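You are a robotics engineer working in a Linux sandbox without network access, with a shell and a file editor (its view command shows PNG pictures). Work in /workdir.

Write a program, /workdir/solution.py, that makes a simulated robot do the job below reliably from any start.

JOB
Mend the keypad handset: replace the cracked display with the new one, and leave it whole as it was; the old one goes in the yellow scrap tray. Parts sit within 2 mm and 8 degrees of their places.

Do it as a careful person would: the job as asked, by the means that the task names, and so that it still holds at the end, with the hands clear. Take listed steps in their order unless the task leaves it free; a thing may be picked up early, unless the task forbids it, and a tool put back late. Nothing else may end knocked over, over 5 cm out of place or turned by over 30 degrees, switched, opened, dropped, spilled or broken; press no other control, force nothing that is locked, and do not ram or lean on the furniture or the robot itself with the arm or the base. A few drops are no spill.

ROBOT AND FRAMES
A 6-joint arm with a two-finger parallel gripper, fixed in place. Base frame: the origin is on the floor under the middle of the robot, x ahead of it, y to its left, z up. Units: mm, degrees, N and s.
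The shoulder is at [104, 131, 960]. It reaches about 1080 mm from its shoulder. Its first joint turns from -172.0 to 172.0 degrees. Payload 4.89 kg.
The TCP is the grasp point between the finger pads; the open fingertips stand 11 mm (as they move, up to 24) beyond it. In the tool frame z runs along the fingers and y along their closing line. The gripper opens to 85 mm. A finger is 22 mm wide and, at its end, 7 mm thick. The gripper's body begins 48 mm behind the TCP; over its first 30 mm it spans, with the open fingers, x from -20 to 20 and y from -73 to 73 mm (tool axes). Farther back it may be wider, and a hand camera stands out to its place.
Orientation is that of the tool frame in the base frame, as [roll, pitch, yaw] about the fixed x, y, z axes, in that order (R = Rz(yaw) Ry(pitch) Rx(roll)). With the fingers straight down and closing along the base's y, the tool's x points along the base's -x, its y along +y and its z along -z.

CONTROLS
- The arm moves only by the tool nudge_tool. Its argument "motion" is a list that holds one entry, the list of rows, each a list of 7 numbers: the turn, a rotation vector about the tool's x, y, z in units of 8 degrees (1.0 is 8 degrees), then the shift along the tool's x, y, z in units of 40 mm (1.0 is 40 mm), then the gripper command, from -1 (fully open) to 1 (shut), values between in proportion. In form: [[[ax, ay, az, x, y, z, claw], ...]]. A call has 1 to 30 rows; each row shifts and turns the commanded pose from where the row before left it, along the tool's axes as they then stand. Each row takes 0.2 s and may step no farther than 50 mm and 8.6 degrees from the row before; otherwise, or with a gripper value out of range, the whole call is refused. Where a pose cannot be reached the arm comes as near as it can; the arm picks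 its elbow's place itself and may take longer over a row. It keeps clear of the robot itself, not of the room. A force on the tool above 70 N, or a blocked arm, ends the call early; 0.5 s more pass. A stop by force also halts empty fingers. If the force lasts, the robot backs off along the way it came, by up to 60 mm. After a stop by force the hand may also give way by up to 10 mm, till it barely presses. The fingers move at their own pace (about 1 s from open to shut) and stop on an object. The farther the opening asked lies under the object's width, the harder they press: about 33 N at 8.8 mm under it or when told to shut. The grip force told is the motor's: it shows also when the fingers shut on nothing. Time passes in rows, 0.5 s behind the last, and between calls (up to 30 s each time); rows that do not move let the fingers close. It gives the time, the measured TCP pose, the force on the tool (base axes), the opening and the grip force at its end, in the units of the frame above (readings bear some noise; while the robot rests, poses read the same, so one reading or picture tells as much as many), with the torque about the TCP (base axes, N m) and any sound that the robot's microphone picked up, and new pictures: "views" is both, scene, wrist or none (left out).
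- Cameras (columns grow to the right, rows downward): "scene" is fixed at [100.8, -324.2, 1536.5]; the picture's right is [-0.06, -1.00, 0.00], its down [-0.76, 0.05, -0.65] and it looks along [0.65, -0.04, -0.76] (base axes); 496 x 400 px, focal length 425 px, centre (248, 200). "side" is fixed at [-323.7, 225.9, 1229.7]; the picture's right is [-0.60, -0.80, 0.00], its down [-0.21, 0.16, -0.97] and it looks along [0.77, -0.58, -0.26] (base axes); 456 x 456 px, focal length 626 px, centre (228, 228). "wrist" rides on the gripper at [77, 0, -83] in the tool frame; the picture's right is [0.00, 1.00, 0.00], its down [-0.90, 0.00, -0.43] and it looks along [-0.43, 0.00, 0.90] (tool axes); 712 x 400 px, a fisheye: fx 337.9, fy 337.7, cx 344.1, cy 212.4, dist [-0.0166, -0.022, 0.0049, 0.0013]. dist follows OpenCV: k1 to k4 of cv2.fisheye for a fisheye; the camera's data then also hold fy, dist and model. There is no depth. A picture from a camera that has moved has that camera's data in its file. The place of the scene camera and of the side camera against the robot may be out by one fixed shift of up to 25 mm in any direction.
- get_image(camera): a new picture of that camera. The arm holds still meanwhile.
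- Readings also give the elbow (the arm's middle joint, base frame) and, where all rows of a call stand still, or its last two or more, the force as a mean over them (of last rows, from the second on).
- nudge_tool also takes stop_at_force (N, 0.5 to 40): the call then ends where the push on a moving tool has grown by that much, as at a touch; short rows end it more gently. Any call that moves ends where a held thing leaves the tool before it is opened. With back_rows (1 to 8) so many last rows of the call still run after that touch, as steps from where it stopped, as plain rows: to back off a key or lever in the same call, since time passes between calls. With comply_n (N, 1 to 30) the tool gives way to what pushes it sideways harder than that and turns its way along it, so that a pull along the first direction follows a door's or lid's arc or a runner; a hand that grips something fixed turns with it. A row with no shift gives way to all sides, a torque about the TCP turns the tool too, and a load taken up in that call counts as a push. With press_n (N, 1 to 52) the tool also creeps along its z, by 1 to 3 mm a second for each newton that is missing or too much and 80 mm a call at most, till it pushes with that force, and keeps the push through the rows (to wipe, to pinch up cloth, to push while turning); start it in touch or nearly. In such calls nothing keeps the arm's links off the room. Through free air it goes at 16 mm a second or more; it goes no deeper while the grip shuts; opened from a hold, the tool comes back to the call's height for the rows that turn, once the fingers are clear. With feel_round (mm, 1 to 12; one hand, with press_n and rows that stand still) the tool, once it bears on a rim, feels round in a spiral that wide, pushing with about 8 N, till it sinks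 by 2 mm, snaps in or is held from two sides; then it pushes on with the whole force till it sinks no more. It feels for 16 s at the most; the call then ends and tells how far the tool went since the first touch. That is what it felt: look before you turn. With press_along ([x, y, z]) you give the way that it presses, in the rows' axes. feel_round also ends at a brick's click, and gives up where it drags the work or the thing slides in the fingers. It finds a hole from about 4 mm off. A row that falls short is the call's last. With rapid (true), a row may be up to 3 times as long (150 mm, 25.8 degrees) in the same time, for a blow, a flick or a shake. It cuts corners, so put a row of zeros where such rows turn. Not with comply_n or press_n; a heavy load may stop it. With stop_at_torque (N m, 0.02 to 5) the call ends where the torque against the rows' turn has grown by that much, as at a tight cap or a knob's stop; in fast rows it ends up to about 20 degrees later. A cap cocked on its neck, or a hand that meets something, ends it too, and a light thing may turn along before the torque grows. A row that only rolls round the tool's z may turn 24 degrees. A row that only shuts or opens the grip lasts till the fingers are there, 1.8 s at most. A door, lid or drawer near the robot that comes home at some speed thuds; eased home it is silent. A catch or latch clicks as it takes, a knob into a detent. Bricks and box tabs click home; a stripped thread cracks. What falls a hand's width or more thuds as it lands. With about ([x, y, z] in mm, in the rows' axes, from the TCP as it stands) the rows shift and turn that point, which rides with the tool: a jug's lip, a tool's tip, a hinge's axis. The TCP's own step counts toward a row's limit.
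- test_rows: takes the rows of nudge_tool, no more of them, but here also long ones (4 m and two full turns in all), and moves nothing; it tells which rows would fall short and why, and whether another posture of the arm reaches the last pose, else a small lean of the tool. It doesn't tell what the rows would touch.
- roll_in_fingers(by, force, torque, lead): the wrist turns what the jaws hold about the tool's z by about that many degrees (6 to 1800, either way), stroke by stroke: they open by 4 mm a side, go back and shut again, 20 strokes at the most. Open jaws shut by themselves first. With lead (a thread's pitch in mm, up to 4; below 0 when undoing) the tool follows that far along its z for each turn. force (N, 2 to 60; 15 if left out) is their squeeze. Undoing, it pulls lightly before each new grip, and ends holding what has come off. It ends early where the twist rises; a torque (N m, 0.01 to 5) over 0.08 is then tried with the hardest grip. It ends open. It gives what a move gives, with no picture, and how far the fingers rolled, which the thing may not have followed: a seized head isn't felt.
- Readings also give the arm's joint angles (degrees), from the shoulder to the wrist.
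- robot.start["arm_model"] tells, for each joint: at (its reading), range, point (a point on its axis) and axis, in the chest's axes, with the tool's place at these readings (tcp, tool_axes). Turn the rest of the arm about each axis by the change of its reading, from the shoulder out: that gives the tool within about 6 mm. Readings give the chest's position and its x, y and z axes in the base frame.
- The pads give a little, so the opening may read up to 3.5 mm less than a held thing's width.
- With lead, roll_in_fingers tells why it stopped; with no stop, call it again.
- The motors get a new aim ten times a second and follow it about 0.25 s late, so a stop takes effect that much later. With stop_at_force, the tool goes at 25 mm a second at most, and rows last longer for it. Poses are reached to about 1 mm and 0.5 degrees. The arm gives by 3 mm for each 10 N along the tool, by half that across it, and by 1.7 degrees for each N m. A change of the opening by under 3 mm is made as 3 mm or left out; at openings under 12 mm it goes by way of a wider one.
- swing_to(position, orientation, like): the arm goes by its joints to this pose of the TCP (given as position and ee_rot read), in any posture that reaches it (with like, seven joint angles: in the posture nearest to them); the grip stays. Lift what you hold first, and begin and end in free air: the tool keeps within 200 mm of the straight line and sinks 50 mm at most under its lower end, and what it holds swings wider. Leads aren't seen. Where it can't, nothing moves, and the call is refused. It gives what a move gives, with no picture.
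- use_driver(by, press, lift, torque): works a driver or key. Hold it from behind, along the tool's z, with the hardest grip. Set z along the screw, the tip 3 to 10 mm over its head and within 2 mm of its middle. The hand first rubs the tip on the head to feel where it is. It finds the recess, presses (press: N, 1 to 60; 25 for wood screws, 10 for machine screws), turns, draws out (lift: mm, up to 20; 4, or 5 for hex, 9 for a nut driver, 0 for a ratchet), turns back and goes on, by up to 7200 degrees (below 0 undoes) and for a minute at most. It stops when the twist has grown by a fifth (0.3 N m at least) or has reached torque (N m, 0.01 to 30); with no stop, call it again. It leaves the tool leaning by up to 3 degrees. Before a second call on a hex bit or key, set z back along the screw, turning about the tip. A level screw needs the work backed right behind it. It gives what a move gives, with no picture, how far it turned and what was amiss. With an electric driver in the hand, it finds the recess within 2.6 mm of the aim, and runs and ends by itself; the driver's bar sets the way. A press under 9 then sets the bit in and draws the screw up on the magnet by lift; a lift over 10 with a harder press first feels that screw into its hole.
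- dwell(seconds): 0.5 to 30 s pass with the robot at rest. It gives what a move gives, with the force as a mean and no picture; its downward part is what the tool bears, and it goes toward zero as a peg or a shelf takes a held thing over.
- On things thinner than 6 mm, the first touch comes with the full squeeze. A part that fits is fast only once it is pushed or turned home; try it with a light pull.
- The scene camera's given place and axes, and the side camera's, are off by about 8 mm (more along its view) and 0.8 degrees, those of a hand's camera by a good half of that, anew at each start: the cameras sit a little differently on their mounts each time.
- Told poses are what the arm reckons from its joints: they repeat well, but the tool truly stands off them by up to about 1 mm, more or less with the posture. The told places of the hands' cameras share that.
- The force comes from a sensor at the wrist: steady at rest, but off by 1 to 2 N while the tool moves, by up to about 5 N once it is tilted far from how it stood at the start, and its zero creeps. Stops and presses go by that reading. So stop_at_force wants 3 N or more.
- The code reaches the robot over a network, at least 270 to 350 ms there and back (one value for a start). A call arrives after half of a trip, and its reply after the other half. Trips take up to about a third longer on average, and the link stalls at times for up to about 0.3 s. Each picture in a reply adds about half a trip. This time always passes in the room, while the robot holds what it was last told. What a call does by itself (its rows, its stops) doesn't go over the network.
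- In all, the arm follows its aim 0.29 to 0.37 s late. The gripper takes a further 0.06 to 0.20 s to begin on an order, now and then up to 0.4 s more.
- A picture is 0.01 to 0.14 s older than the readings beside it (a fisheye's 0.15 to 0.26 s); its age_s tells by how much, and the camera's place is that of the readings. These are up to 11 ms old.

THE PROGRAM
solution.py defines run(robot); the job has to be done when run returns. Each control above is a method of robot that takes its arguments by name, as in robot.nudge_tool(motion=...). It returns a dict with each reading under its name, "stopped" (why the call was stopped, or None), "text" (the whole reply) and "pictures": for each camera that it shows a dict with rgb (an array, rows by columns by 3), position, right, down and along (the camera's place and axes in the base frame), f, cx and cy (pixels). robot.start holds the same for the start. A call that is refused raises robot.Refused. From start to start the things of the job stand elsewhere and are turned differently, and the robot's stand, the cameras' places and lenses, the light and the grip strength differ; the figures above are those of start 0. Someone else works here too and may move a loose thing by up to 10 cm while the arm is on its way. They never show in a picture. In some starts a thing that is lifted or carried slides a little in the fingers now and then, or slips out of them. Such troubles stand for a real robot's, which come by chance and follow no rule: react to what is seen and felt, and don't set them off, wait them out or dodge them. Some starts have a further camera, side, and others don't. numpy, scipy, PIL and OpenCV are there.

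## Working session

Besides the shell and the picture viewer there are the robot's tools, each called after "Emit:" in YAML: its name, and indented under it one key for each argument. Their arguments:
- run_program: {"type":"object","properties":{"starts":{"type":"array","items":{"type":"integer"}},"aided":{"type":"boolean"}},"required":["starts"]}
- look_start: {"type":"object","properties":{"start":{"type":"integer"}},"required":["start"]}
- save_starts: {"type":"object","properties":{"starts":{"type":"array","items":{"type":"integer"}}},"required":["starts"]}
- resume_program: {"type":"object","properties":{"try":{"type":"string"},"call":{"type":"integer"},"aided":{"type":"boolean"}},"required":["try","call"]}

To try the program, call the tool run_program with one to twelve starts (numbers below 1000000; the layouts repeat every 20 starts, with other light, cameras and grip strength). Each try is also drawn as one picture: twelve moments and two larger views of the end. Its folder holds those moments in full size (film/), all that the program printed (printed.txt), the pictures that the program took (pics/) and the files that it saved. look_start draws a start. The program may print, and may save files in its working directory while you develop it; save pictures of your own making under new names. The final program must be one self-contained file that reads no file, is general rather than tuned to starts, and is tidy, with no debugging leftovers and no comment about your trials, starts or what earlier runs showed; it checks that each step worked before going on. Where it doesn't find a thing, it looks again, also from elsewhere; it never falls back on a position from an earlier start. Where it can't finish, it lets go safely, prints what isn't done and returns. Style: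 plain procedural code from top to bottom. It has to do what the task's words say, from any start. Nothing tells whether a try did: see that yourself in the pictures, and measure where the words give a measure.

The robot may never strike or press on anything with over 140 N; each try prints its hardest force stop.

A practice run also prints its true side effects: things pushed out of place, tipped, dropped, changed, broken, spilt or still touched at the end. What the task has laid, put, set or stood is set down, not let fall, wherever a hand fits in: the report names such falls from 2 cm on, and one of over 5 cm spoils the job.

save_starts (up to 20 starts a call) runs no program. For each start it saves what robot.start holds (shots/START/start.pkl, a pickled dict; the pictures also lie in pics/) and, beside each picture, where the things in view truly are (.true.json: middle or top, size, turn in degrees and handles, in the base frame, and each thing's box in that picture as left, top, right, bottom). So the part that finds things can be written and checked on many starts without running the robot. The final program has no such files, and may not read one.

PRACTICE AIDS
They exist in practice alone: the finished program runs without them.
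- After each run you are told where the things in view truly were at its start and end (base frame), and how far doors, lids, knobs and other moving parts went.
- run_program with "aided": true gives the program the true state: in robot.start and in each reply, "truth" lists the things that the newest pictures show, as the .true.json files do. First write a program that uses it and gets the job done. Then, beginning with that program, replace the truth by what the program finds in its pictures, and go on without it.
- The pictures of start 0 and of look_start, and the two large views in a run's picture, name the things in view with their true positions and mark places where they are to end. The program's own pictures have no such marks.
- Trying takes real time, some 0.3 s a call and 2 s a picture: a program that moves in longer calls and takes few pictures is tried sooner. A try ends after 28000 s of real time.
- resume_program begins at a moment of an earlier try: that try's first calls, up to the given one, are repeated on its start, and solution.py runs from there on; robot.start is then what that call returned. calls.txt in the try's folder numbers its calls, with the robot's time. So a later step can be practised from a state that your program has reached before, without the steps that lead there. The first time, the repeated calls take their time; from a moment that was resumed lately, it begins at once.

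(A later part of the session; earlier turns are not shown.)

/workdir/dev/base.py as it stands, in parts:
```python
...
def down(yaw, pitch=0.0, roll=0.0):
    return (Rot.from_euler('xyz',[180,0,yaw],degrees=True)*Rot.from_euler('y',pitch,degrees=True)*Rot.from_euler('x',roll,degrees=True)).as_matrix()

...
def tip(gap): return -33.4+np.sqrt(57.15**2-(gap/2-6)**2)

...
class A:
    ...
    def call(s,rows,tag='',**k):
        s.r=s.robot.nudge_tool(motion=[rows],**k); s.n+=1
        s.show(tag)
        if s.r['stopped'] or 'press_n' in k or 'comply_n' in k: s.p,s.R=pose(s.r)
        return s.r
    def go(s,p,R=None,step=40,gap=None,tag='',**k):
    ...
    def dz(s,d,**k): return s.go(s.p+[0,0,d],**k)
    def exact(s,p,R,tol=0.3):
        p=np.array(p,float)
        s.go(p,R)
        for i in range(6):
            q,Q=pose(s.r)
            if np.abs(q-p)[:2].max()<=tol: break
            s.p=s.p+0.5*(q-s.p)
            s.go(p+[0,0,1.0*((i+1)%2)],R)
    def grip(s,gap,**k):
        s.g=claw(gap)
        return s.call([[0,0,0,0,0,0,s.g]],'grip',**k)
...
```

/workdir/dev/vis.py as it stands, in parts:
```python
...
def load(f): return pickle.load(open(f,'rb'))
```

```bash
cd /workdir; ls; ls dev runs; cat dev/base.py; cat dev/e10.py
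```

```text
dev
pics
runs
shots
solution.py
start0
dev:
base.py
e1.py
e10.py
e2.py
e3.py
e4.py
e5.py
e6.py
e7.py
e8.py
e9.py
fit.py
geo.py
m.py
vis.py

runs:
002_start0
003_start0
004_start0
005_start0
006_start0
007_start0
008_start0
009_start0
010_start0
011_start0
012_start1
012_start2
012_start3
012_start4
012_start5
012_start6
012_start7
012_start8
import numpy as np, cv2, pickle
from scipy.spatial.transform import Rotation as Rot

def pose(r):
    return np.array(r['position'],float), Rot.from_euler('xyz', r['ee_rot'], degrees=True).as_matrix()

def down(yaw, pitch=0.0, roll=0.0):
    return (Rot.from_euler('xyz',[180,0,yaw],degrees=True)*Rot.from_euler('y',pitch,degrees=True)*Rot.from_euler('x',roll,degrees=True)).as_matrix()

def claw(gap): return float(np.clip(1-2*gap/85.0,-1,1))
def tip(gap): return -33.4+np.sqrt(57.15**2-(gap/2-6)**2)

def rows_to(p0,R0,p1,R1,g,step=40,turn=7.5):
    rv=Rot.from_matrix(R0.T@R1).as_rotvec(degrees=True)
    n=int(max(1,np.ceil(np.linalg.norm(p1-p0)/step-1e-6),np.ceil(np.linalg.norm(rv)/turn)))
    rows=[];R=R0
    for i in range(n):
        d=R.T@(p1-p0)/n
        rows.append([*(rv/n/8),*(d/40),g])
        R=R@Rot.from_rotvec(rv/n,degrees=True).as_matrix()
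    return [[float(v) for v in r] for r in rows]

KNOWN=('time_s','position','ee_rot','contact_force','wrist_torque','finger_gap','grasp_force','joint angles','elbow','joints allow','chest')
class A:
    def __init__(s,robot,gap=85):
        s.robot=robot; s.r=robot.start; s.g=claw(gap); s.p,s.R=pose(s.r); s.n=0
    quiet=False
    def show(s,tag=""):
        if s.quiet: return
        r=s.r
        extra=[l[:90] for l in r['text'].split('\n') if not l.startswith(KNOWN)]
        print('#%d'%s.n,tag,'t',r['time_s'],'p',r['position'],'rot',r['ee_rot'],'F',r['contact_force'],'T',r['wrist_torque'],'gap',r['finger_gap'],r['grasp_force'],extra if extra else '')
    def call(s,rows,tag='',**k):
        s.r=s.robot.nudge_tool(motion=[rows],**k); s.n+=1
        s.show(tag)
        if s.r['stopped'] or 'press_n' in k or 'comply_n' in k: s.p,s.R=pose(s.r)
        return s.r
    def go(s,p,R=None,step=40,gap=None,tag='',**k):
        if gap is not None: s.g=claw(gap)
        if R is None: R=s.R
        p=np.array(p,float)
        rows=rows_to(s.p,s.R,p,R,s.g,step)
        while len(rows)>30:
            s.call(rows[:30],**k); rows=rows[30:]
            if s.r['stopped']: return s.r
        s.p,s.R=p,R
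        return s.call(rows,tag,**k)
    def dz(s,d,**k): return s.go(s.p+[0,0,d],**k)
    def exact(s,p,R,tol=0.3):
        p=np.array(p,float)
        s.go(p,R)
        for i in range(6):
            q,Q=pose(s.r)
            if np.abs(q-p)[:2].max()<=tol: break
            s.p=s.p+0.5*(q-s.p)
            s.go(p+[0,0,1.0*((i+1)%2)],R)
    def grip(s,gap,**k):
        s.g=claw(gap)
        return s.call([[0,0,0,0,0,0,s.g]],'grip',**k)
    def truth(s,names=None):
        r=s.robot.get_image(camera='wrist'); s.n+=1
        for t in r.get('truth',[]):
            if 'centre' in t and any(w in t['name'] for w in ('display','cover','rubber')): print('     ',t['name'],t['centre'],t['yaw'],t['tilt'],t['foot_top_z'])
    def shot(s,name,cam='wrist',tr=False):
        r=s.robot.get_image(camera=cam); s.n+=1
        pic=r['pictures'][cam]
        d={k:v for k,v in s.r.items() if k!='pictures'}
        d.update({k:v for k,v in r.items() if k!='pictures'})
        d['pic']=pic
        pickle.dump(d,open(name+'.pkl','wb'))
        cv2.imwrite(name+'.png',pic['rgb'][:,:,::-1])
        if tr:
          for t in r.get('truth',[]):
            if 'centre' in t and any(w in t['name'] for w in ('display','cover','rubber')): print('     ',t['name'],t['centre'],t['yaw'],t['tilt'],t['foot_top_z'])
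        return d
np.set_printoptions(suppress=True)
import builtins
LOG=[]
def print(*x): LOG.append(' '.join(str(v) for v in x))
def run(robot):
    try: job(robot)
    except Exception as e:
        import traceback; print(traceback.format_exc())
    open('log.txt','w').write('\n'.join(LOG)); pickle.dump(SH,open('shots.pkl','wb'))
SH=[]; T={}
def job(robot):
    a=A(robot); D=down(90)
    def look(tag,name=None):
        r=robot.get_image(camera='wrist'); a.n+=1
        d={k:a.r[k] for k in ('position','ee_rot','finger_gap')}; d.update(tag=tag,pic=r['pictures']['wrist'],truth=r['truth']); SH.append(d)
        for t in r['truth']:
            if 'centre' in t:
                o=T.get(t['name'])
                if o and t['name']!=name and np.linalg.norm(np.subtract(o['centre'],t['centre']))>2.5 and not (name and 'bezel' in name and 'window' in t['name']) and not (name and 'cover' in name and 'window' in t['name']): print('MOVED',tag,t['name'],o['centre'],o['yaw'],'->',t['centre'],t['yaw'],t['tilt'])
                T[t['name']]=t
            else: T[t['name']]=t
        if name:
            t=T[name]; p,R=pose(a.r)
            print('   SEE',tag,name,t['centre'],t['yaw'],t['tilt'],'inhand',np.round(R.T@(np.array(t['centre'])-p),1))
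            return np.array(t['centre'],float),t['yaw']
    def near(y,ref=90): return ref+(y-ref+90)%180-90
    def pick(name,w,h,under,ref=90,lift=None):
        c=np.array(T[name]['centre'],float); y=near(T[name]['yaw']+270,ref)
        a.go([a.p[0],a.p[1],max(a.p[2],815)])
        a.go([c[0],c[1],815],down(y),gap=85); c,y=look('over',name); y=near(y+270,ref)
        a.go([c[0],c[1],c[2]+tip(w)+12],down(y),gap=w+9); c,y=look('near',name); y=near(y+270,ref)
        a.exact([c[0],c[1],c[2]+tip(w)+6],down(y),0.4)
        a.go([c[0],c[1],T[name]['foot_top_z'][0]+0.6+tip(w)],step=2,stop_at_force=4)
        a.grip(w-under,comply_n=2); look('gripped',name)
        z=a.p[2]
        a.dz(6,step=1.5); a.go([a.p[0],a.p[1],lift+tip(w)],step=5); look('lifted',name)
        if abs(a.r['finger_gap']-w)>2: raise RuntimeError('lost')
    def put(name,w,c,yaw,zb,f=4):
        a.go([c[0],c[1],a.p[2]],down(yaw),step=15); look('carried',name)
        if abs(a.r['finger_gap']-w)>2: raise RuntimeError('lost')
        a.go([c[0],c[1],zb+tip(w)+6],step=8); q,_=look('hover',name)
        e=np.array([c[0]-q[0],c[1]-q[1],0]); e=np.where(np.abs(e)>1.1,e,0)
        a.exact(np.array([c[0],c[1],zb+tip(w)+6])+e,down(yaw),0.35)
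        a.dz(-10,step=1,stop_at_force=4); look('touch',name)
        if f>4: a.dz(-10,step=1,stop_at_force=f); look('pressed',name)
        a.grip(w+9); a.go([a.p[0],a.p[1],max(a.p[2]+15,800)],step=8); look('put',name)
    for t in robot.start['truth']: T[t['name']]=t
    H=np.array(T['red front cover']['centre'],float)
    a.go([a.p[0],a.p[1],max(a.p[2],1000)])
    a.go([H[0]-30,H[1]+80,1000],D); look('survey')
    a.go([H[0],H[1],860],D); look('cal0')
    a.go([H[0],H[1],812],down(170)); look('cal1')
    a.go([H[0],H[1],812],down(10)); look('cal2')
    a.go([H[0],H[1]-30,812],down(90,15)); look('cal3')
    C,B,O,N='red front cover','white display bezel','cracked display','new display'
    S=H+[0,-23,0]
    pick(C,48,9,9,lift=779); put(C,48,H+[-110,115,0],180,743)
    pick(B,41,6,5,lift=773); put(B,41,H+[-152,0,0],90,743)
    pick(O,34,4,5,lift=778); put(O,34,np.array(T['scrap']['top'])+[-20,12,0],90,747)
    pick(N,34,4,5,lift=773); put(N,34,S,90,765)
    pick(B,41,6,5,lift=773); put(B,41,S,90,765)
    pick(C,48,9,9,ref=180,lift=779); put(C,48,H,90,765,f=20)
    a.go([H[0],H[1],830],gap=85); look('end')
    print('DONE')
```

```bash
cd /workdir; cat dev/fit.py; cat dev/geo.py; cat dev/vis.py; cat dev/m.py
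```

```text
import numpy as np, cv2
from scipy.spatial.transform import Rotation as Rot
from scipy.optimize import least_squares
from scipy.ndimage import gaussian_filter1d

LIGHT=(0.33,0.34,0.33); RED=(1.0,-1.3,0.3); GREEN=(-1.0,1.3,-0.3); WARM=(0.8,0.2,-1.0)
def frame(p=(0,0,0),rv=(0,0,0)):
    T=np.eye(4); T[:3,:3]=Rot.from_rotvec(rv,degrees=True).as_matrix(); T[:3,3]=p; return T
def apply(T,P): return P@T[:3,:3].T+T[:3,3]
def outline(x0,x1,half,z,tint,sign=1,corner=1.0,wall=False,step=2.0,sides='fbs',tag=0):
    rows=[]
    xs=np.linspace(x0+corner,x1-corner,max(2,int((x1-x0-2*corner)/step)+1))
    ys=np.linspace(-half+corner,half-corner,max(2,int((2*half-2*corner)/step)+1))
    if 's' in sides: rows+=[(x,s*half,z,0,s,0) for s in (1,-1) for x in xs]
    if 'f' in sides: rows+=[(x1,y,z,1,0,0) for y in ys]
    if 'b' in sides: rows+=[(x0,y,z,-1,0,0) for y in ys]
    return np.array([r+tuple(sign*np.array(tint))+(wall,tag) for r in rows],float)
def tip(gap): return -33.4+np.sqrt(57.15**2-(gap/2-6)**2)
def view_of(s):
    pic=s['pic']; T=np.eye(4); T[:3,:3]=np.array([pic['right'],pic['down'],pic['along']]).T; T[:3,3]=pic['position']
    T[:3,:3]=Rot.from_matrix(T[:3,:3]).as_matrix()
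    tool=np.eye(4); tool[:3,:3]=Rot.from_euler('xyz',s['ee_rot'],degrees=True).as_matrix(); tool[:3,3]=s['position']
    return dict(pic=pic,rgb=pic['rgb'].astype(np.float32),told=T,cam=T,tool=tool,gap=s['finger_gap'])
def project(v,P,cam=None):
    cam=v['cam'] if cam is None else cam; pic=v['pic']
    d=(P-cam[:3,3])@cam[:3,:3]; x,y,z=d[...,0],d[...,1],d[...,2]
    r=np.hypot(x,y)+1e-9; t=np.arctan2(r,z); k=pic['dist']; t2=t*t
    s=t*(1+t2*(k[0]+t2*(k[1]+t2*(k[2]+t2*k[3]))))/r
    return np.stack([pic['cx']+pic['f']*s*x,pic['cy']+pic['fy']*s*y],-1)
def seen(v,P):
    uv=project(v,P); h,w=v['rgb'].shape[:2]
    ok=(uv[...,0]>4)&(uv[...,0]<w-5)&(uv[...,1]>4)&(uv[...,1]<h-5)&(np.hypot(uv[...,0]-v['pic']['cx'],uv[...,1]-v['pic']['cy'])<335)
    inv=np.linalg.inv(v['tool']); Q=apply(inv,P); c=apply(inv,v['cam'][:3,3]); g=v['gap']/2; e=tip(v['gap'])
    for lo,hi in (((-12,g-0.8,-60),(12,g+8.5,e+0.8)),((-9,g,-60),(9,g+17,e-7)),((-20,g+3,-60),(20,g+50,e-33))):
        for s in (1,-1):
            m=np.array([1,s,1]); d=(Q-c)*m+1e-9; a=(np.array(lo)-c*m)/d; b=(np.array(hi)-c*m)/d
            t0=np.minimum(a,b).max(-1); t1=np.maximum(a,b).min(-1)
            ok&=~((t0<t1)&(t0<1))
    return ok
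def sample(v,uv): 
    uv=uv.astype(np.float32); return cv2.remap(v['rgb'],uv[...,0],uv[...,1],cv2.INTER_CUBIC)
def match(v,model,T,reach):
    P=apply(T,model[:,:3]); N=model[:,3:6]@T[:3,:3].T
    to=v['cam'][:3,3]-P; to/=np.linalg.norm(to,axis=1)[:,None]
    ok=seen(v,P)&~((model[:,9]>0)&((to*N).sum(1)>0.02))
    idx=np.nonzero(ok)[0]
    if len(idx)==0: return idx,np.zeros((0,2)),np.zeros((0,2)),np.zeros(0),0
    P,N=P[ok],N[ok]; uv=project(v,P); t=project(v,P+0.5*np.cross(N,T[:3,2]))-uv; t/=np.linalg.norm(t,axis=1)[:,None]
    n=np.stack([t[:,1],-t[:,0]],1); n*=np.sign(((project(v,P+0.5*N)-uv)*n).sum(1))[:,None]
    s=np.arange(-reach-3,reach+3.01,0.25)
    prof=sum(sample(v,uv[:,None]+s[None,:,None]*n[:,None]+k*t[:,None]) for k in (-2,-1,0,1,2))/5
    d=-gaussian_filter1d((prof*model[ok,None,6:9]).sum(-1),2.5,axis=1,order=1)*4
    d=d[:,11:-11]; s=s[11:-11]
    w=d*np.exp(-0.5*(s/reach)**2)
    w=np.where((d>=np.roll(d,1,1))&(d>=np.roll(d,-1,1)),w,-1); w[:,[0,-1]]=-1
    j=np.clip(w.argmax(1),1,len(s)-2); i=np.arange(len(j)); a,b,c=d[i,j-1],d[i,j],d[i,j+1]
    off=s[j]+0.25*np.clip(0.5*(a-c)/(a-2*b+c-1e-9),-1,1)
    good=(w[i,j]>0)&(b>2)
    return idx[good],(uv+off[:,None]*n)[good],n[good],np.tanh(b[good]/10),len(idx)
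import sys; sys.path.insert(0,'/workdir/dev')
from fit import *; import pickle
np.set_printoptions(suppress=True,precision=2,linewidth=200)
G0=dict(px=85,py=55,pz=-16,b0=56,b1=67,by=18,bz=-4,cx=56,cy=24,cz=8.6,d0=-44.7,d1=-1.2,dy=16.7,k0=9.6,k1=47.4,ky=18)
def handset(g,ref=None):
    m=[outline(-g['px'],g['px'],g['py'],g['pz'],GREEN,-1,9,True,tag=0),
       outline(g['b0'],g['b1'],g['by'],g['bz'],WARM,1,1.5,True,sides='fs',tag=1),outline(-g['b1'],-g['b0'],g['by'],g['bz'],WARM,1,1.5,True,sides='bs',tag=1),
       outline(-g['cx'],g['cx'],g['cy'],g['cz'],RED,1,9,True,tag=2),outline(g['d0'],g['d1'],g['dy'],g['cz'],RED,-1,2,tag=3),outline(g['k0'],g['k1'],g['ky'],g['cz'],RED,-1,2,tag=4)]
    return np.vstack(m)
M0=handset(G0); K=list(G0)
J={}
for k in K:
    g=dict(G0); g[k]+=1e-4; m=handset(g)
    if m.shape!=M0.shape: g[k]-=2e-4; m=handset(g); J[k]=(M0-m)[:,:3]/1e-4
    else: J[k]=(m-M0)[:,:3]/1e-4
for st in range(1,9):
    S=pickle.load(open(f'/workdir/runs/012_start{st}/shots.pkl','rb'))
    H=[t for t in S[1]['truth'] if 'cover' in t['name']][0]['centre']
    V=[view_of(s) for s in S[1:7]]
    free=[k for k in K if k not in ('cz','b0')]
    x=np.zeros(10+len(free))
    def un(x):
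        M=M0.copy()
        for k,d in zip(free,x[10:]): M[:,:3]+=J[k]*d
        return frame(x[:3],x[3:6]),frame([H[0]+x[6],H[1]+x[7],765+x[8]],[0,0,90+x[9]]),M
    for reach in (12,6,3,2,2):
        C,T,M=un(x); ms=[]
        for v in V: v['cam']=v['told']@C; ms.append(match(v,M,T,reach))
        def res(x):
            C,T,M=un(x)
            return np.concatenate([((project(v,apply(T,M[i,:3]),v['told']@C)-q)*n).sum(1)*w for v,(i,q,n,w,_) in zip(V,ms)]+[x[10:]*(3 if reach>5 else 0.05),x[:6]*0.05])
        r=least_squares(res,x,loss='cauchy',f_scale=reach/5); x=r.x
    print(st,'cam',x[:6],'H',x[6:10],'rms',np.median(abs(r.fun)).round(2)); print('    ',{k:float(round(G0[k]+d,2)) for k,d in zip(free,x[10:])})
import numpy as np, cv2, pickle
from scipy.spatial.transform import Rotation as Rot
def project(pic,P):
    P=np.asarray(P,float); d=P-pic['position']
    x,y,z=d@pic['right'],d@pic['down'],d@pic['along']
    if 'dist' in pic:
        r=np.hypot(x,y)+1e-9; t=np.arctan2(r,z); k=pic['dist']; t2=t*t
        td=t*(1+t2*(k[0]+t2*(k[1]+t2*(k[2]+t2*k[3]))))
        return np.stack([pic['cx']+pic['f']*td*x/r,pic['cy']+pic['fy']*td*y/r],-1)
    return np.stack([pic['cx']+pic['f']*x/z,pic['cy']+pic['f']*y/z],-1)
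def ortho(pic,c,half,res=0.125,grid=10):
    # picture: right = -x, up = -y
    xs=c[0]-np.arange(-half[0],half[0],res); ys=c[1]+np.arange(-half[1],half[1],res)
    X,Y=np.meshgrid(xs,ys); uv=project(pic,np.stack([X,Y,np.full_like(X,c[2])],-1)).astype(np.float32)
    im=cv2.remap(pic['rgb'][:,:,::-1],uv[...,0],uv[...,1],cv2.INTER_CUBIC)
    im=np.ascontiguousarray(im)
    if grid:
        for g in np.arange(-300,300,grid):
            u=int(round((half[0]-g)/res)); v=int(round((half[1]+g)/res))
            cv2.line(im,(u,0),(u,10),(0,255,255),1); cv2.putText(im,'%d'%g,(u-8,22),0,0.35,(0,255,255))
            cv2.line(im,(0,v),(10,v),(0,255,255),1); cv2.putText(im,'%d'%g,(12,v+4),0,0.35,(0,255,255))
            for h in np.arange(-300,300,grid): cv2.circle(im,(u,int(round((half[1]+h)/res))),1,(0,255,255),-1)
    return im
def load(f): return pickle.load(open(f,'rb'))
import sys,cv2,numpy as np
# m.py dir scale x0 x1 y0 y1 cols names...   (crop in the picture turned upside down)
d=sys.argv[1]; s=float(sys.argv[2]); x0,x1,y0,y1,c=map(int,sys.argv[3:8]); ims=[]
for n in sys.argv[8:]:
    im=cv2.imread(f'{d}/{n}.png')[::-1,::-1][y0:y1,x0:x1]
    im=cv2.resize(im,None,fx=s,fy=s,interpolation=cv2.INTER_CUBIC); cv2.putText(im,n,(5,18),0,0.6,(0,255,255),2); ims.append(im)
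while len(ims)%c: ims.append(ims[0]*0)
cv2.imwrite('/workdir/pics/m.png',np.vstack([np.hstack(ims[i:i+c]) for i in range(0,len(ims),c)]))
```

```bash
cd /workdir; cat > dev/sheet.py <<'E'
import sys,pickle,cv2,numpy as np
S=pickle.load(open(sys.argv[1],'rb')); c=int(sys.argv[2]); sc=float(sys.argv[3]); ims=[]
for i in map(int,sys.argv[4:]):
    im=np.ascontiguousarray(S[i]['pic']['rgb'][::-1,::-1,::-1]); im=cv2.resize(im,None,fx=sc,fy=sc,interpolation=cv2.INTER_AREA if sc<1 else cv2.INTER_CUBIC)
    cv2.putText(im,f"{i} {S[i].get('tag','')}",(5,18),0,0.6,(0,255,255),2); ims.append(im)
while len(ims)%c: ims.append(ims[0]*0)
cv2.imwrite('/workdir/pics/m.png',np.vstack([np.hstack(ims[i:i+c]) for i in range(0,len(ims),c)]))
E
python3 dev/sheet.py runs/012_start7/shots.pkl 2 1 0 1 2 3 13 14
```

```text
(no output)
```

View /workdir/pics/m.png

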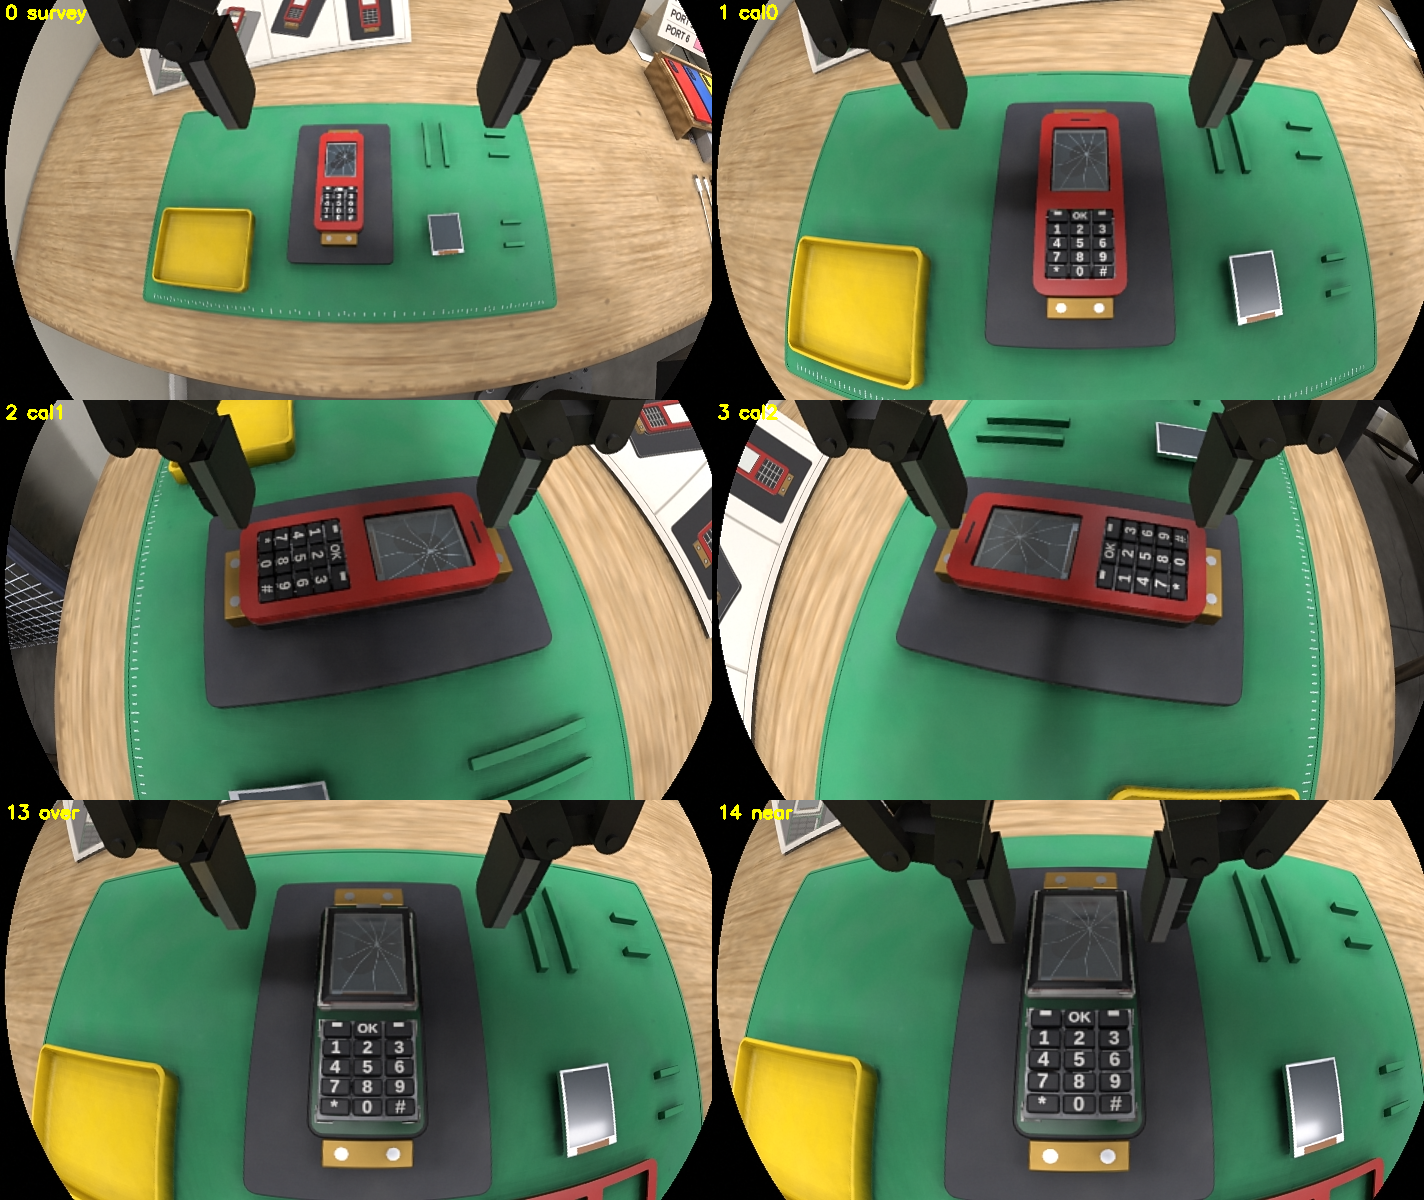

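View /workdir/start0/pics/000_scene.png

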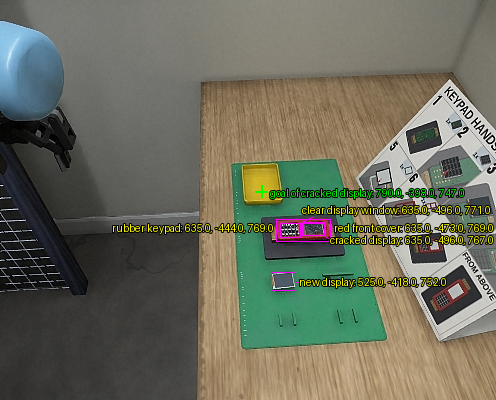

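```bash
cd /workdir; cat > dev/crop.py <<'E'
import sys,pickle,cv2,numpy as np
# crop.py file cols scale x0 x1 y0 y1 idx...
S=pickle.load(open(sys.argv[1],'rb')); c=int(sys.argv[2]); sc=float(sys.argv[3]); x0,x1,y0,y1=map(int,sys.argv[4:8]); ims=[]
for i in map(int,sys.argv[8:]):
    im=np.ascontiguousarray(S[i]['pic']['rgb'][::-1,::-1,::-1][y0:y1,x0:x1]); im=cv2.resize(im,None,fx=sc,fy=sc,interpolation=cv2.INTER_AREA if sc<1 else cv2.INTER_CUBIC)
    cv2.putText(im,f"{i} {S[i].get('tag','')}",(5,18),0,0.6,(0,255,255),2); ims.append(im)
while len(ims)%c: ims.append(ims[0]*0)
cv2.imwrite('/workdir/pics/m.png',np.vstack([np.hstack(ims[i:i+c]) for i in range(0,len(ims),c)]))
E
python3 dev/crop.py runs/012_start7/shots.pkl 4 1.6 240 500 20 300 15 16 18 22 24 30 32 34 36 38 42 43
```

```text
(no output)
```

View /workdir/pics/m.png

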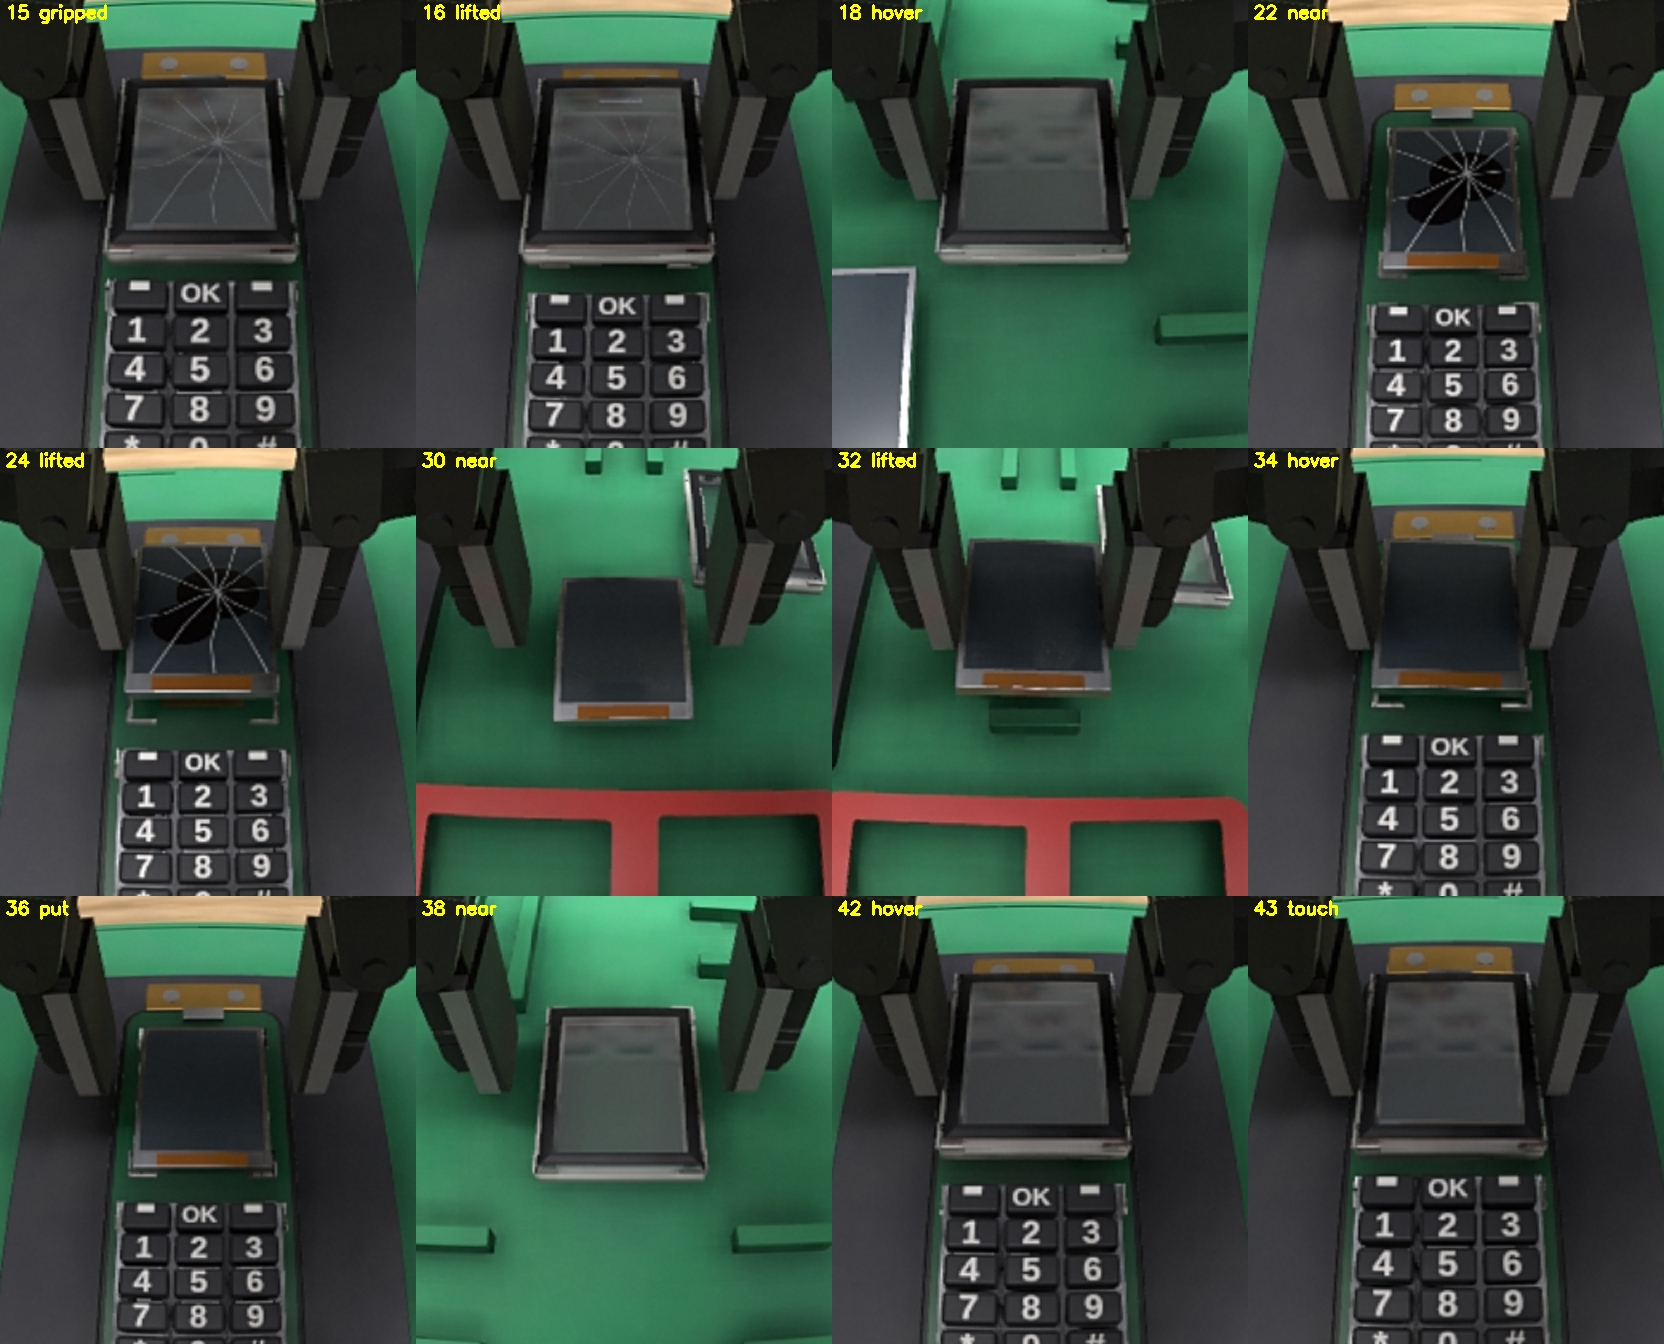

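```bash
cd /workdir; cat > dev/e11.py <<'E'
np.set_printoptions(suppress=True)
import builtins
LOG=[]
def print(*x): LOG.append(' '.join(str(v) for v in x))
def run(robot):
    try: job(robot)
    except Exception as e:
        import traceback; print(traceback.format_exc())
    open('log.txt','w').write('\n'.join(LOG))
def job(robot):
    a=A(robot,gap=robot.start['finger_gap']); D=down(90); T={}
    def look(name,tag=''):
        r=robot.get_image(camera='wrist')
        for t in r['truth']: T[t['name']]=t
        t=T[name]; k=T['rubber keypad']
        print('   SEE',tag,name,t['centre'],t['yaw'],t['tilt'],t['foot_top_z'],'| keypad',k['centre'],k['yaw'])
        return np.array(t['centre'],float),t['yaw']
    B='white display bezel'
    a.go([a.p[0],a.p[1],830],D,gap=60); c,y=look(B)
    a.go([c[0],c[1],815],gap=50); c,y=look(B)
    a.exact([c[0],c[1],c[2]+tip(41)+6],D,0.4)
    a.go([c[0],c[1],T[B]['foot_top_z'][0]+1+tip(41)],step=2,stop_at_force=4)
    a.grip(35,comply_n=2); look(B); zg=a.p[2]-T[B]['foot_top_z'][0]; print('zg',zg)
    a.go([a.p[0],a.p[1],775+zg],step=5)
    for dx,dy,dw in ((0.8,0,0),(0,0.9,0),(-0.8,-0.8,1),(1.2,-0.6,-1),(0,0,0)):
        look('new display'); S=np.array(T['new display']['centre'],float)
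        a.go([S[0]+dx,S[1]+dy,770+zg],down(90+dw),step=10); a.exact([S[0]+dx,S[1]+dy,770+zg],down(90+dw),0.25)
        print('=== offset',dx,dy,dw)
        a.dz(-8,step=1,stop_at_force=3); look(B,'touch')
        r=a.call([[0,0,0,0,0,0,a.g]]*3,'feel',press_n=8,feel_round=2); print(r['text'][-500:]); look(B,'felt')
        a.go([a.p[0],a.p[1],772+zg],step=2)
E
cat dev/base.py dev/e11.py > solution.py; tail -3 runs/010_start0/calls.txt; sed -n 210,214p runs/010_start0/calls.txt | cut -c1-200
```

```text
210 321.3 s nudge_tool
211 323.1 s nudge_tool
212 323.4 s get_image
210 321.3 s nudge_tool
211 323.1 s nudge_tool
212 323.4 s get_image
```

Emit:
resume_program:
  try: "010_start0"
  call: 212
  aided: true

```text
start 0: the program ran to its end; ended at 449 s after 57 calls; force stops 0; side effects: kp bezel is still touched; picture: runs/013_start0/film.png
truly, at the start (base frame, mm): rubber keypad middle [635.0, -444.0, 769.0], turned 180.0 degrees; new display middle [525.0, -418.0, 752.0], turned -177.0 degrees; white display bezel middle [635.0, -496.0, 768.0], turned 180.0 degrees; clear display window middle [635.0, -496.0, 771.0], turned 180.0 degrees; red front cover middle [635.0, -473.0, 769.0], turned 180.0 degrees; cracked display middle [635.0, -496.0, 767.0], turned 180.0 degrees; scrap top [790.0, -398.0, 747.0], turned 180.0 degrees
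truly, at the end (base frame, mm): rubber keypad middle [634.0, -444.0, 769.0], turned 180.0 degrees; new display middle [633.0, -495.0, 769.0], turned 180.0 degrees; white display bezel middle [632.0, -493.0, 774.0], turned 180.0 degrees; clear display window middle [632.0, -493.0, 777.0], turned 180.0 degrees; red front cover middle [771.0, -525.0, 747.0], turned -180.0 degrees; cracked display middle [791.0, -397.0, 749.0], turned -180.0 degrees; scrap top [790.0, -398.0, 747.0], turned 180.0 degrees; clamped keypad handset middle [634.0, -473.0, 755.0], turned 180.0 degrees; green parts mat middle [635.0, -463.0, 745.0], turned -180.0 degrees; yellow scrap tray middle [790.0, -398.0, 752.0], turned 180.0 degrees; keypad handset leaflet middle [606.0, -755.0, 873.0], turned -172.0 degrees
```

```bash
cd /workdir; cut -c1-260 runs/013_start0/log.txt | grep -v "^#[0-9]*  t" | grep -v -E "^(position|ee_rot|contact_force|wrist_torque|finger_gap|grasp_force|joint|elbow|chest|time_s)"
```

```text
   SEE  white display bezel [526.0, -535.0, 753.0] 180.0 0 [750.0, 756.0] | keypad [635.0, -445.0, 769.0] 180.0
   SEE  white display bezel [526.0, -535.0, 753.0] 180.0 0 [750.0, 756.0] | keypad [635.0, -445.0, 769.0] 180.0
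#5 grip t 333.2 p [525.5, -535.0, 773.4] rot [179.9, -0.1, 89.6] F [0.2, 0.0, 2.7] T [0.02, 0.07, 0.02] gap 41.6 19.1 
   SEE  white display bezel [526.0, -535.0, 753.0] 180.0 1 [750.0, 756.0] | keypad [635.0, -445.0, 769.0] 180.0
zg 23.399999999999977
   SEE  new display [635.0, -496.0, 767.0] -180.0 0 [765.0, 769.0] | keypad [635.0, -445.0, 769.0] 180.0
=== offset 0.8 0 0
   SEE touch white display bezel [636.0, -496.0, 770.0] -180.0 1 [767.0, 773.0] | keypad [635.0, -445.0, 769.0] 180.0
#12 feel t 354.6 p [635.5, -496.5, 787.2] rot [-179.2, -0.3, 90.0] F [-0.1, 0.3, 1.2] T [-0.02, 0.06, 0.02] gap 41.2 19.7 ['mean force: [0.43, 0.05, 7.44]', 'the tool went since the first touch: [-0.7, -0.6, -2.9]', 'stopped in row 3: it sank and bears again, 
05, 7.44]
the tool went since the first touch: [-0.7, -0.6, -2.9]
stopped in row 3: it sank and bears again, or is held from two sides; the commanded pose is now the measured one
   SEE felt white display bezel [636.0, -496.0, 768.0] 180.0 0 [765.0, 771.0] | keypad [635.0, -445.0, 769.0] -180.0
   SEE  new display [635.0, -496.0, 767.0] -180.0 0 [765.0, 769.0] | keypad [635.0, -445.0, 769.0] -180.0
=== offset 0 0.9 0
   SEE touch white display bezel [636.0, -495.0, 770.0] 180.0 1 [766.0, 773.0] | keypad [635.0, -445.0, 769.0] -180.0
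#17 feel t 380.3 p [635.0, -495.9, 786.9] rot [-179.8, 0.3, 89.7] F [-0.9, -3.2, 7.8] T [-0.01, -0.02, 0.17] gap 41.2 19.5 ['mean force: [-0.33, 0.7, 6.69]', 'the tool went since the first touch: [-0.2, -0.9, -1.1]']
tion: [635.0, -495.9, 786.9]
mean force: [-0.33, 0.7, 6.69]
the tool went since the first touch: [-0.2, -0.9, -1.1]
   SEE felt white display bezel [635.0, -496.0, 769.0] 180.0 2 [765.0, 772.0] | keypad [635.0, -445.0, 769.0] -180.0
   SEE  new display [635.0, -496.0, 769.0] -180.0 5 [765.0, 772.0] | keypad [635.0, -445.0, 769.0] -180.0
=== offset -0.8 -0.8 1
   SEE touch white display bezel [635.0, -496.0, 770.0] -178.0 1 [767.0, 774.0] | keypad [635.0, -445.0, 769.0] -180.0
#28 feel t 404.1 p [634.8, -496.5, 786.8] rot [-179.9, 0.0, 88.5] F [-0.8, 0.2, -0.7] T [-0.08, 0.02, 0.03] gap 41.2 19.0 ['mean force: [-0.85, 1.12, 7.32]', 'the tool went since the first touch: [0.4, -0.1, -1.3]', 'stopped in row 3: it sank and bears again, 
.12, 7.32]
the tool went since the first touch: [0.4, -0.1, -1.3]
stopped in row 3: it sank and bears again, or is held from two sides; the commanded pose is now the measured one
   SEE felt white display bezel [635.0, -496.0, 769.0] 178.0 2 [765.0, 773.0] | keypad [636.0, -445.0, 769.0] -180.0
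   SEE  new display [635.0, -496.0, 767.0] -180.0 0 [765.0, 769.0] | keypad [636.0, -445.0, 769.0] -180.0
=== offset 1.2 -0.6 -1
   SEE touch white display bezel [637.0, -496.0, 772.0] 179.0 1 [768.0, 776.0] | keypad [636.0, -445.0, 769.0] -180.0
#33 feel t 420.0 p [633.9, -496.7, 786.9] rot [-179.9, 0.0, 90.1] F [-0.7, 0.9, 0.6] T [-0.13, 0.09, -0.02] gap 41.2 19.4 ['mean force: [-0.62, 0.66, 7.02]', 'the tool went since the first touch: [-2.5, 0.3, -2.6]', 'stopped in row 3: it sank and bears again, 
]
the tool went since the first touch: [-2.5, 0.3, -2.6]
stopped in row 3: it sank and bears again, or is held from two sides; the commanded pose is now the measured one
   SEE felt white display bezel [634.0, -496.0, 769.0] -180.0 0 [766.0, 772.0] | keypad [634.0, -445.0, 769.0] 180.0
   SEE  new display [634.0, -496.0, 767.0] 180.0 0 [765.0, 769.0] | keypad [634.0, -445.0, 769.0] 180.0
=== offset 0 0 0
   SEE touch white display bezel [635.0, -496.0, 770.0] -180.0 0 [767.0, 773.0] | keypad [634.0, -445.0, 769.0] 180.0
#38 feel t 446.6 p [631.3, -495.6, 786.8] rot [179.9, 0.1, 90.3] F [-0.3, -2.5, 6.8] T [0.01, 0.1, -0.06] gap 41.2 19.2 ['mean force: [0.86, -1.2, 6.99]', 'the tool went since the first touch: [-3.1, 0.8, -0.2]']
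n: [631.3, -495.6, 786.8]
mean force: [0.86, -1.2, 6.99]
the tool went since the first touch: [-3.1, 0.8, -0.2]
   SEE felt white display bezel [632.0, -495.0, 770.0] -180.0 0 [766.0, 773.0] | keypad [634.0, -444.0, 769.0] 180.0
```

```bash
cd /workdir; python3 - <<'E'
import pickle,cv2,numpy as np
ims=[]
for i in (14,22,30):
  for st in range(1,9):
    S=pickle.load(open(f'runs/012_start{st}/shots.pkl','rb'))
    im=S[min(i,len(S)-1)]['pic']['rgb'][::-1,::-1,::-1][50:250,290:450]
    ims.append(cv2.resize(im,None,fx=1.4,fy=1.4,interpolation=cv2.INTER_CUBIC))
cv2.imwrite('pics/m.png',np.vstack([np.hstack(ims[i:i+8]) for i in (0,8,16)]))
s=pickle.load(open('shots/3/start.pkl','rb'))
print(s.keys()); print(s['text']); print({k:(v if k!='rgb' else v.shape) for k,v in s['pictures']['wrist'].items()}); print({k:(v if k!='rgb' else v.shape) for k,v in s['pictures']['scene'].items()})
E
```

```text
dict_keys(['stopped', 'text', 'time_s', 'position', 'ee_rot', 'contact_force', 'wrist_torque', 'finger_gap', 'grasp_force', 'joint angles', 'elbow', 'chest position', 'chest axes', 'pictures', 'arm_model'])
time_s: 0.0
position: [69.4, -615.2, 1085.0]
ee_rot: [180.0, 0.1, 180.0]
contact_force: [0.0, 0.0, 0.0]
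wrist_torque: [0.0, 0.0, 0.0]
finger_gap: 85.2
grasp_force: 0.0
joint angles: [-101.7, 15.1, 0.0, 81.2, 96.2, 89.9, -101.7]
elbow: [44.1, -110.0, 1369.9]
chest position: [-0.1, -0.0, 959.9]
chest axes: [[1.0, 0.0, 0.0], [0.0, 1.0, 0.0], [0.0, 0.0, 1.0]]
{'position': array([  -7.8, -615.1, 1168.4]), 'right': array([1.3e-03, 1.0e+00, 8.0e-04]), 'down': array([ 0.9022, -0.0015,  0.4312]), 'along': array([ 4.312e-01,  2.000e-04, -9.022e-01]), 'f': 337.9, 'cx': 344.1, 'cy': 212.4, 'fy': 337.7, 'dist': array([-0.0166, -0.022 ,  0.0049,  0.0013]), 'model': 'fisheye', 'age_s': 0.211, 'rgb': (400, 712, 3)}
{'position': array([ 919.8, -207.2, 1602.5]), 'right': array([-0.5778,  0.8162,  0.    ]), 'down': array([ 0.668 ,  0.4729, -0.5746]), 'along': array([-0.469 , -0.332 , -0.8184]), 'f': 339.9, 'cx': 248.0, 'cy': 200.0, 'age_s': 0.023, 'rgb': (400, 496, 3)}
```

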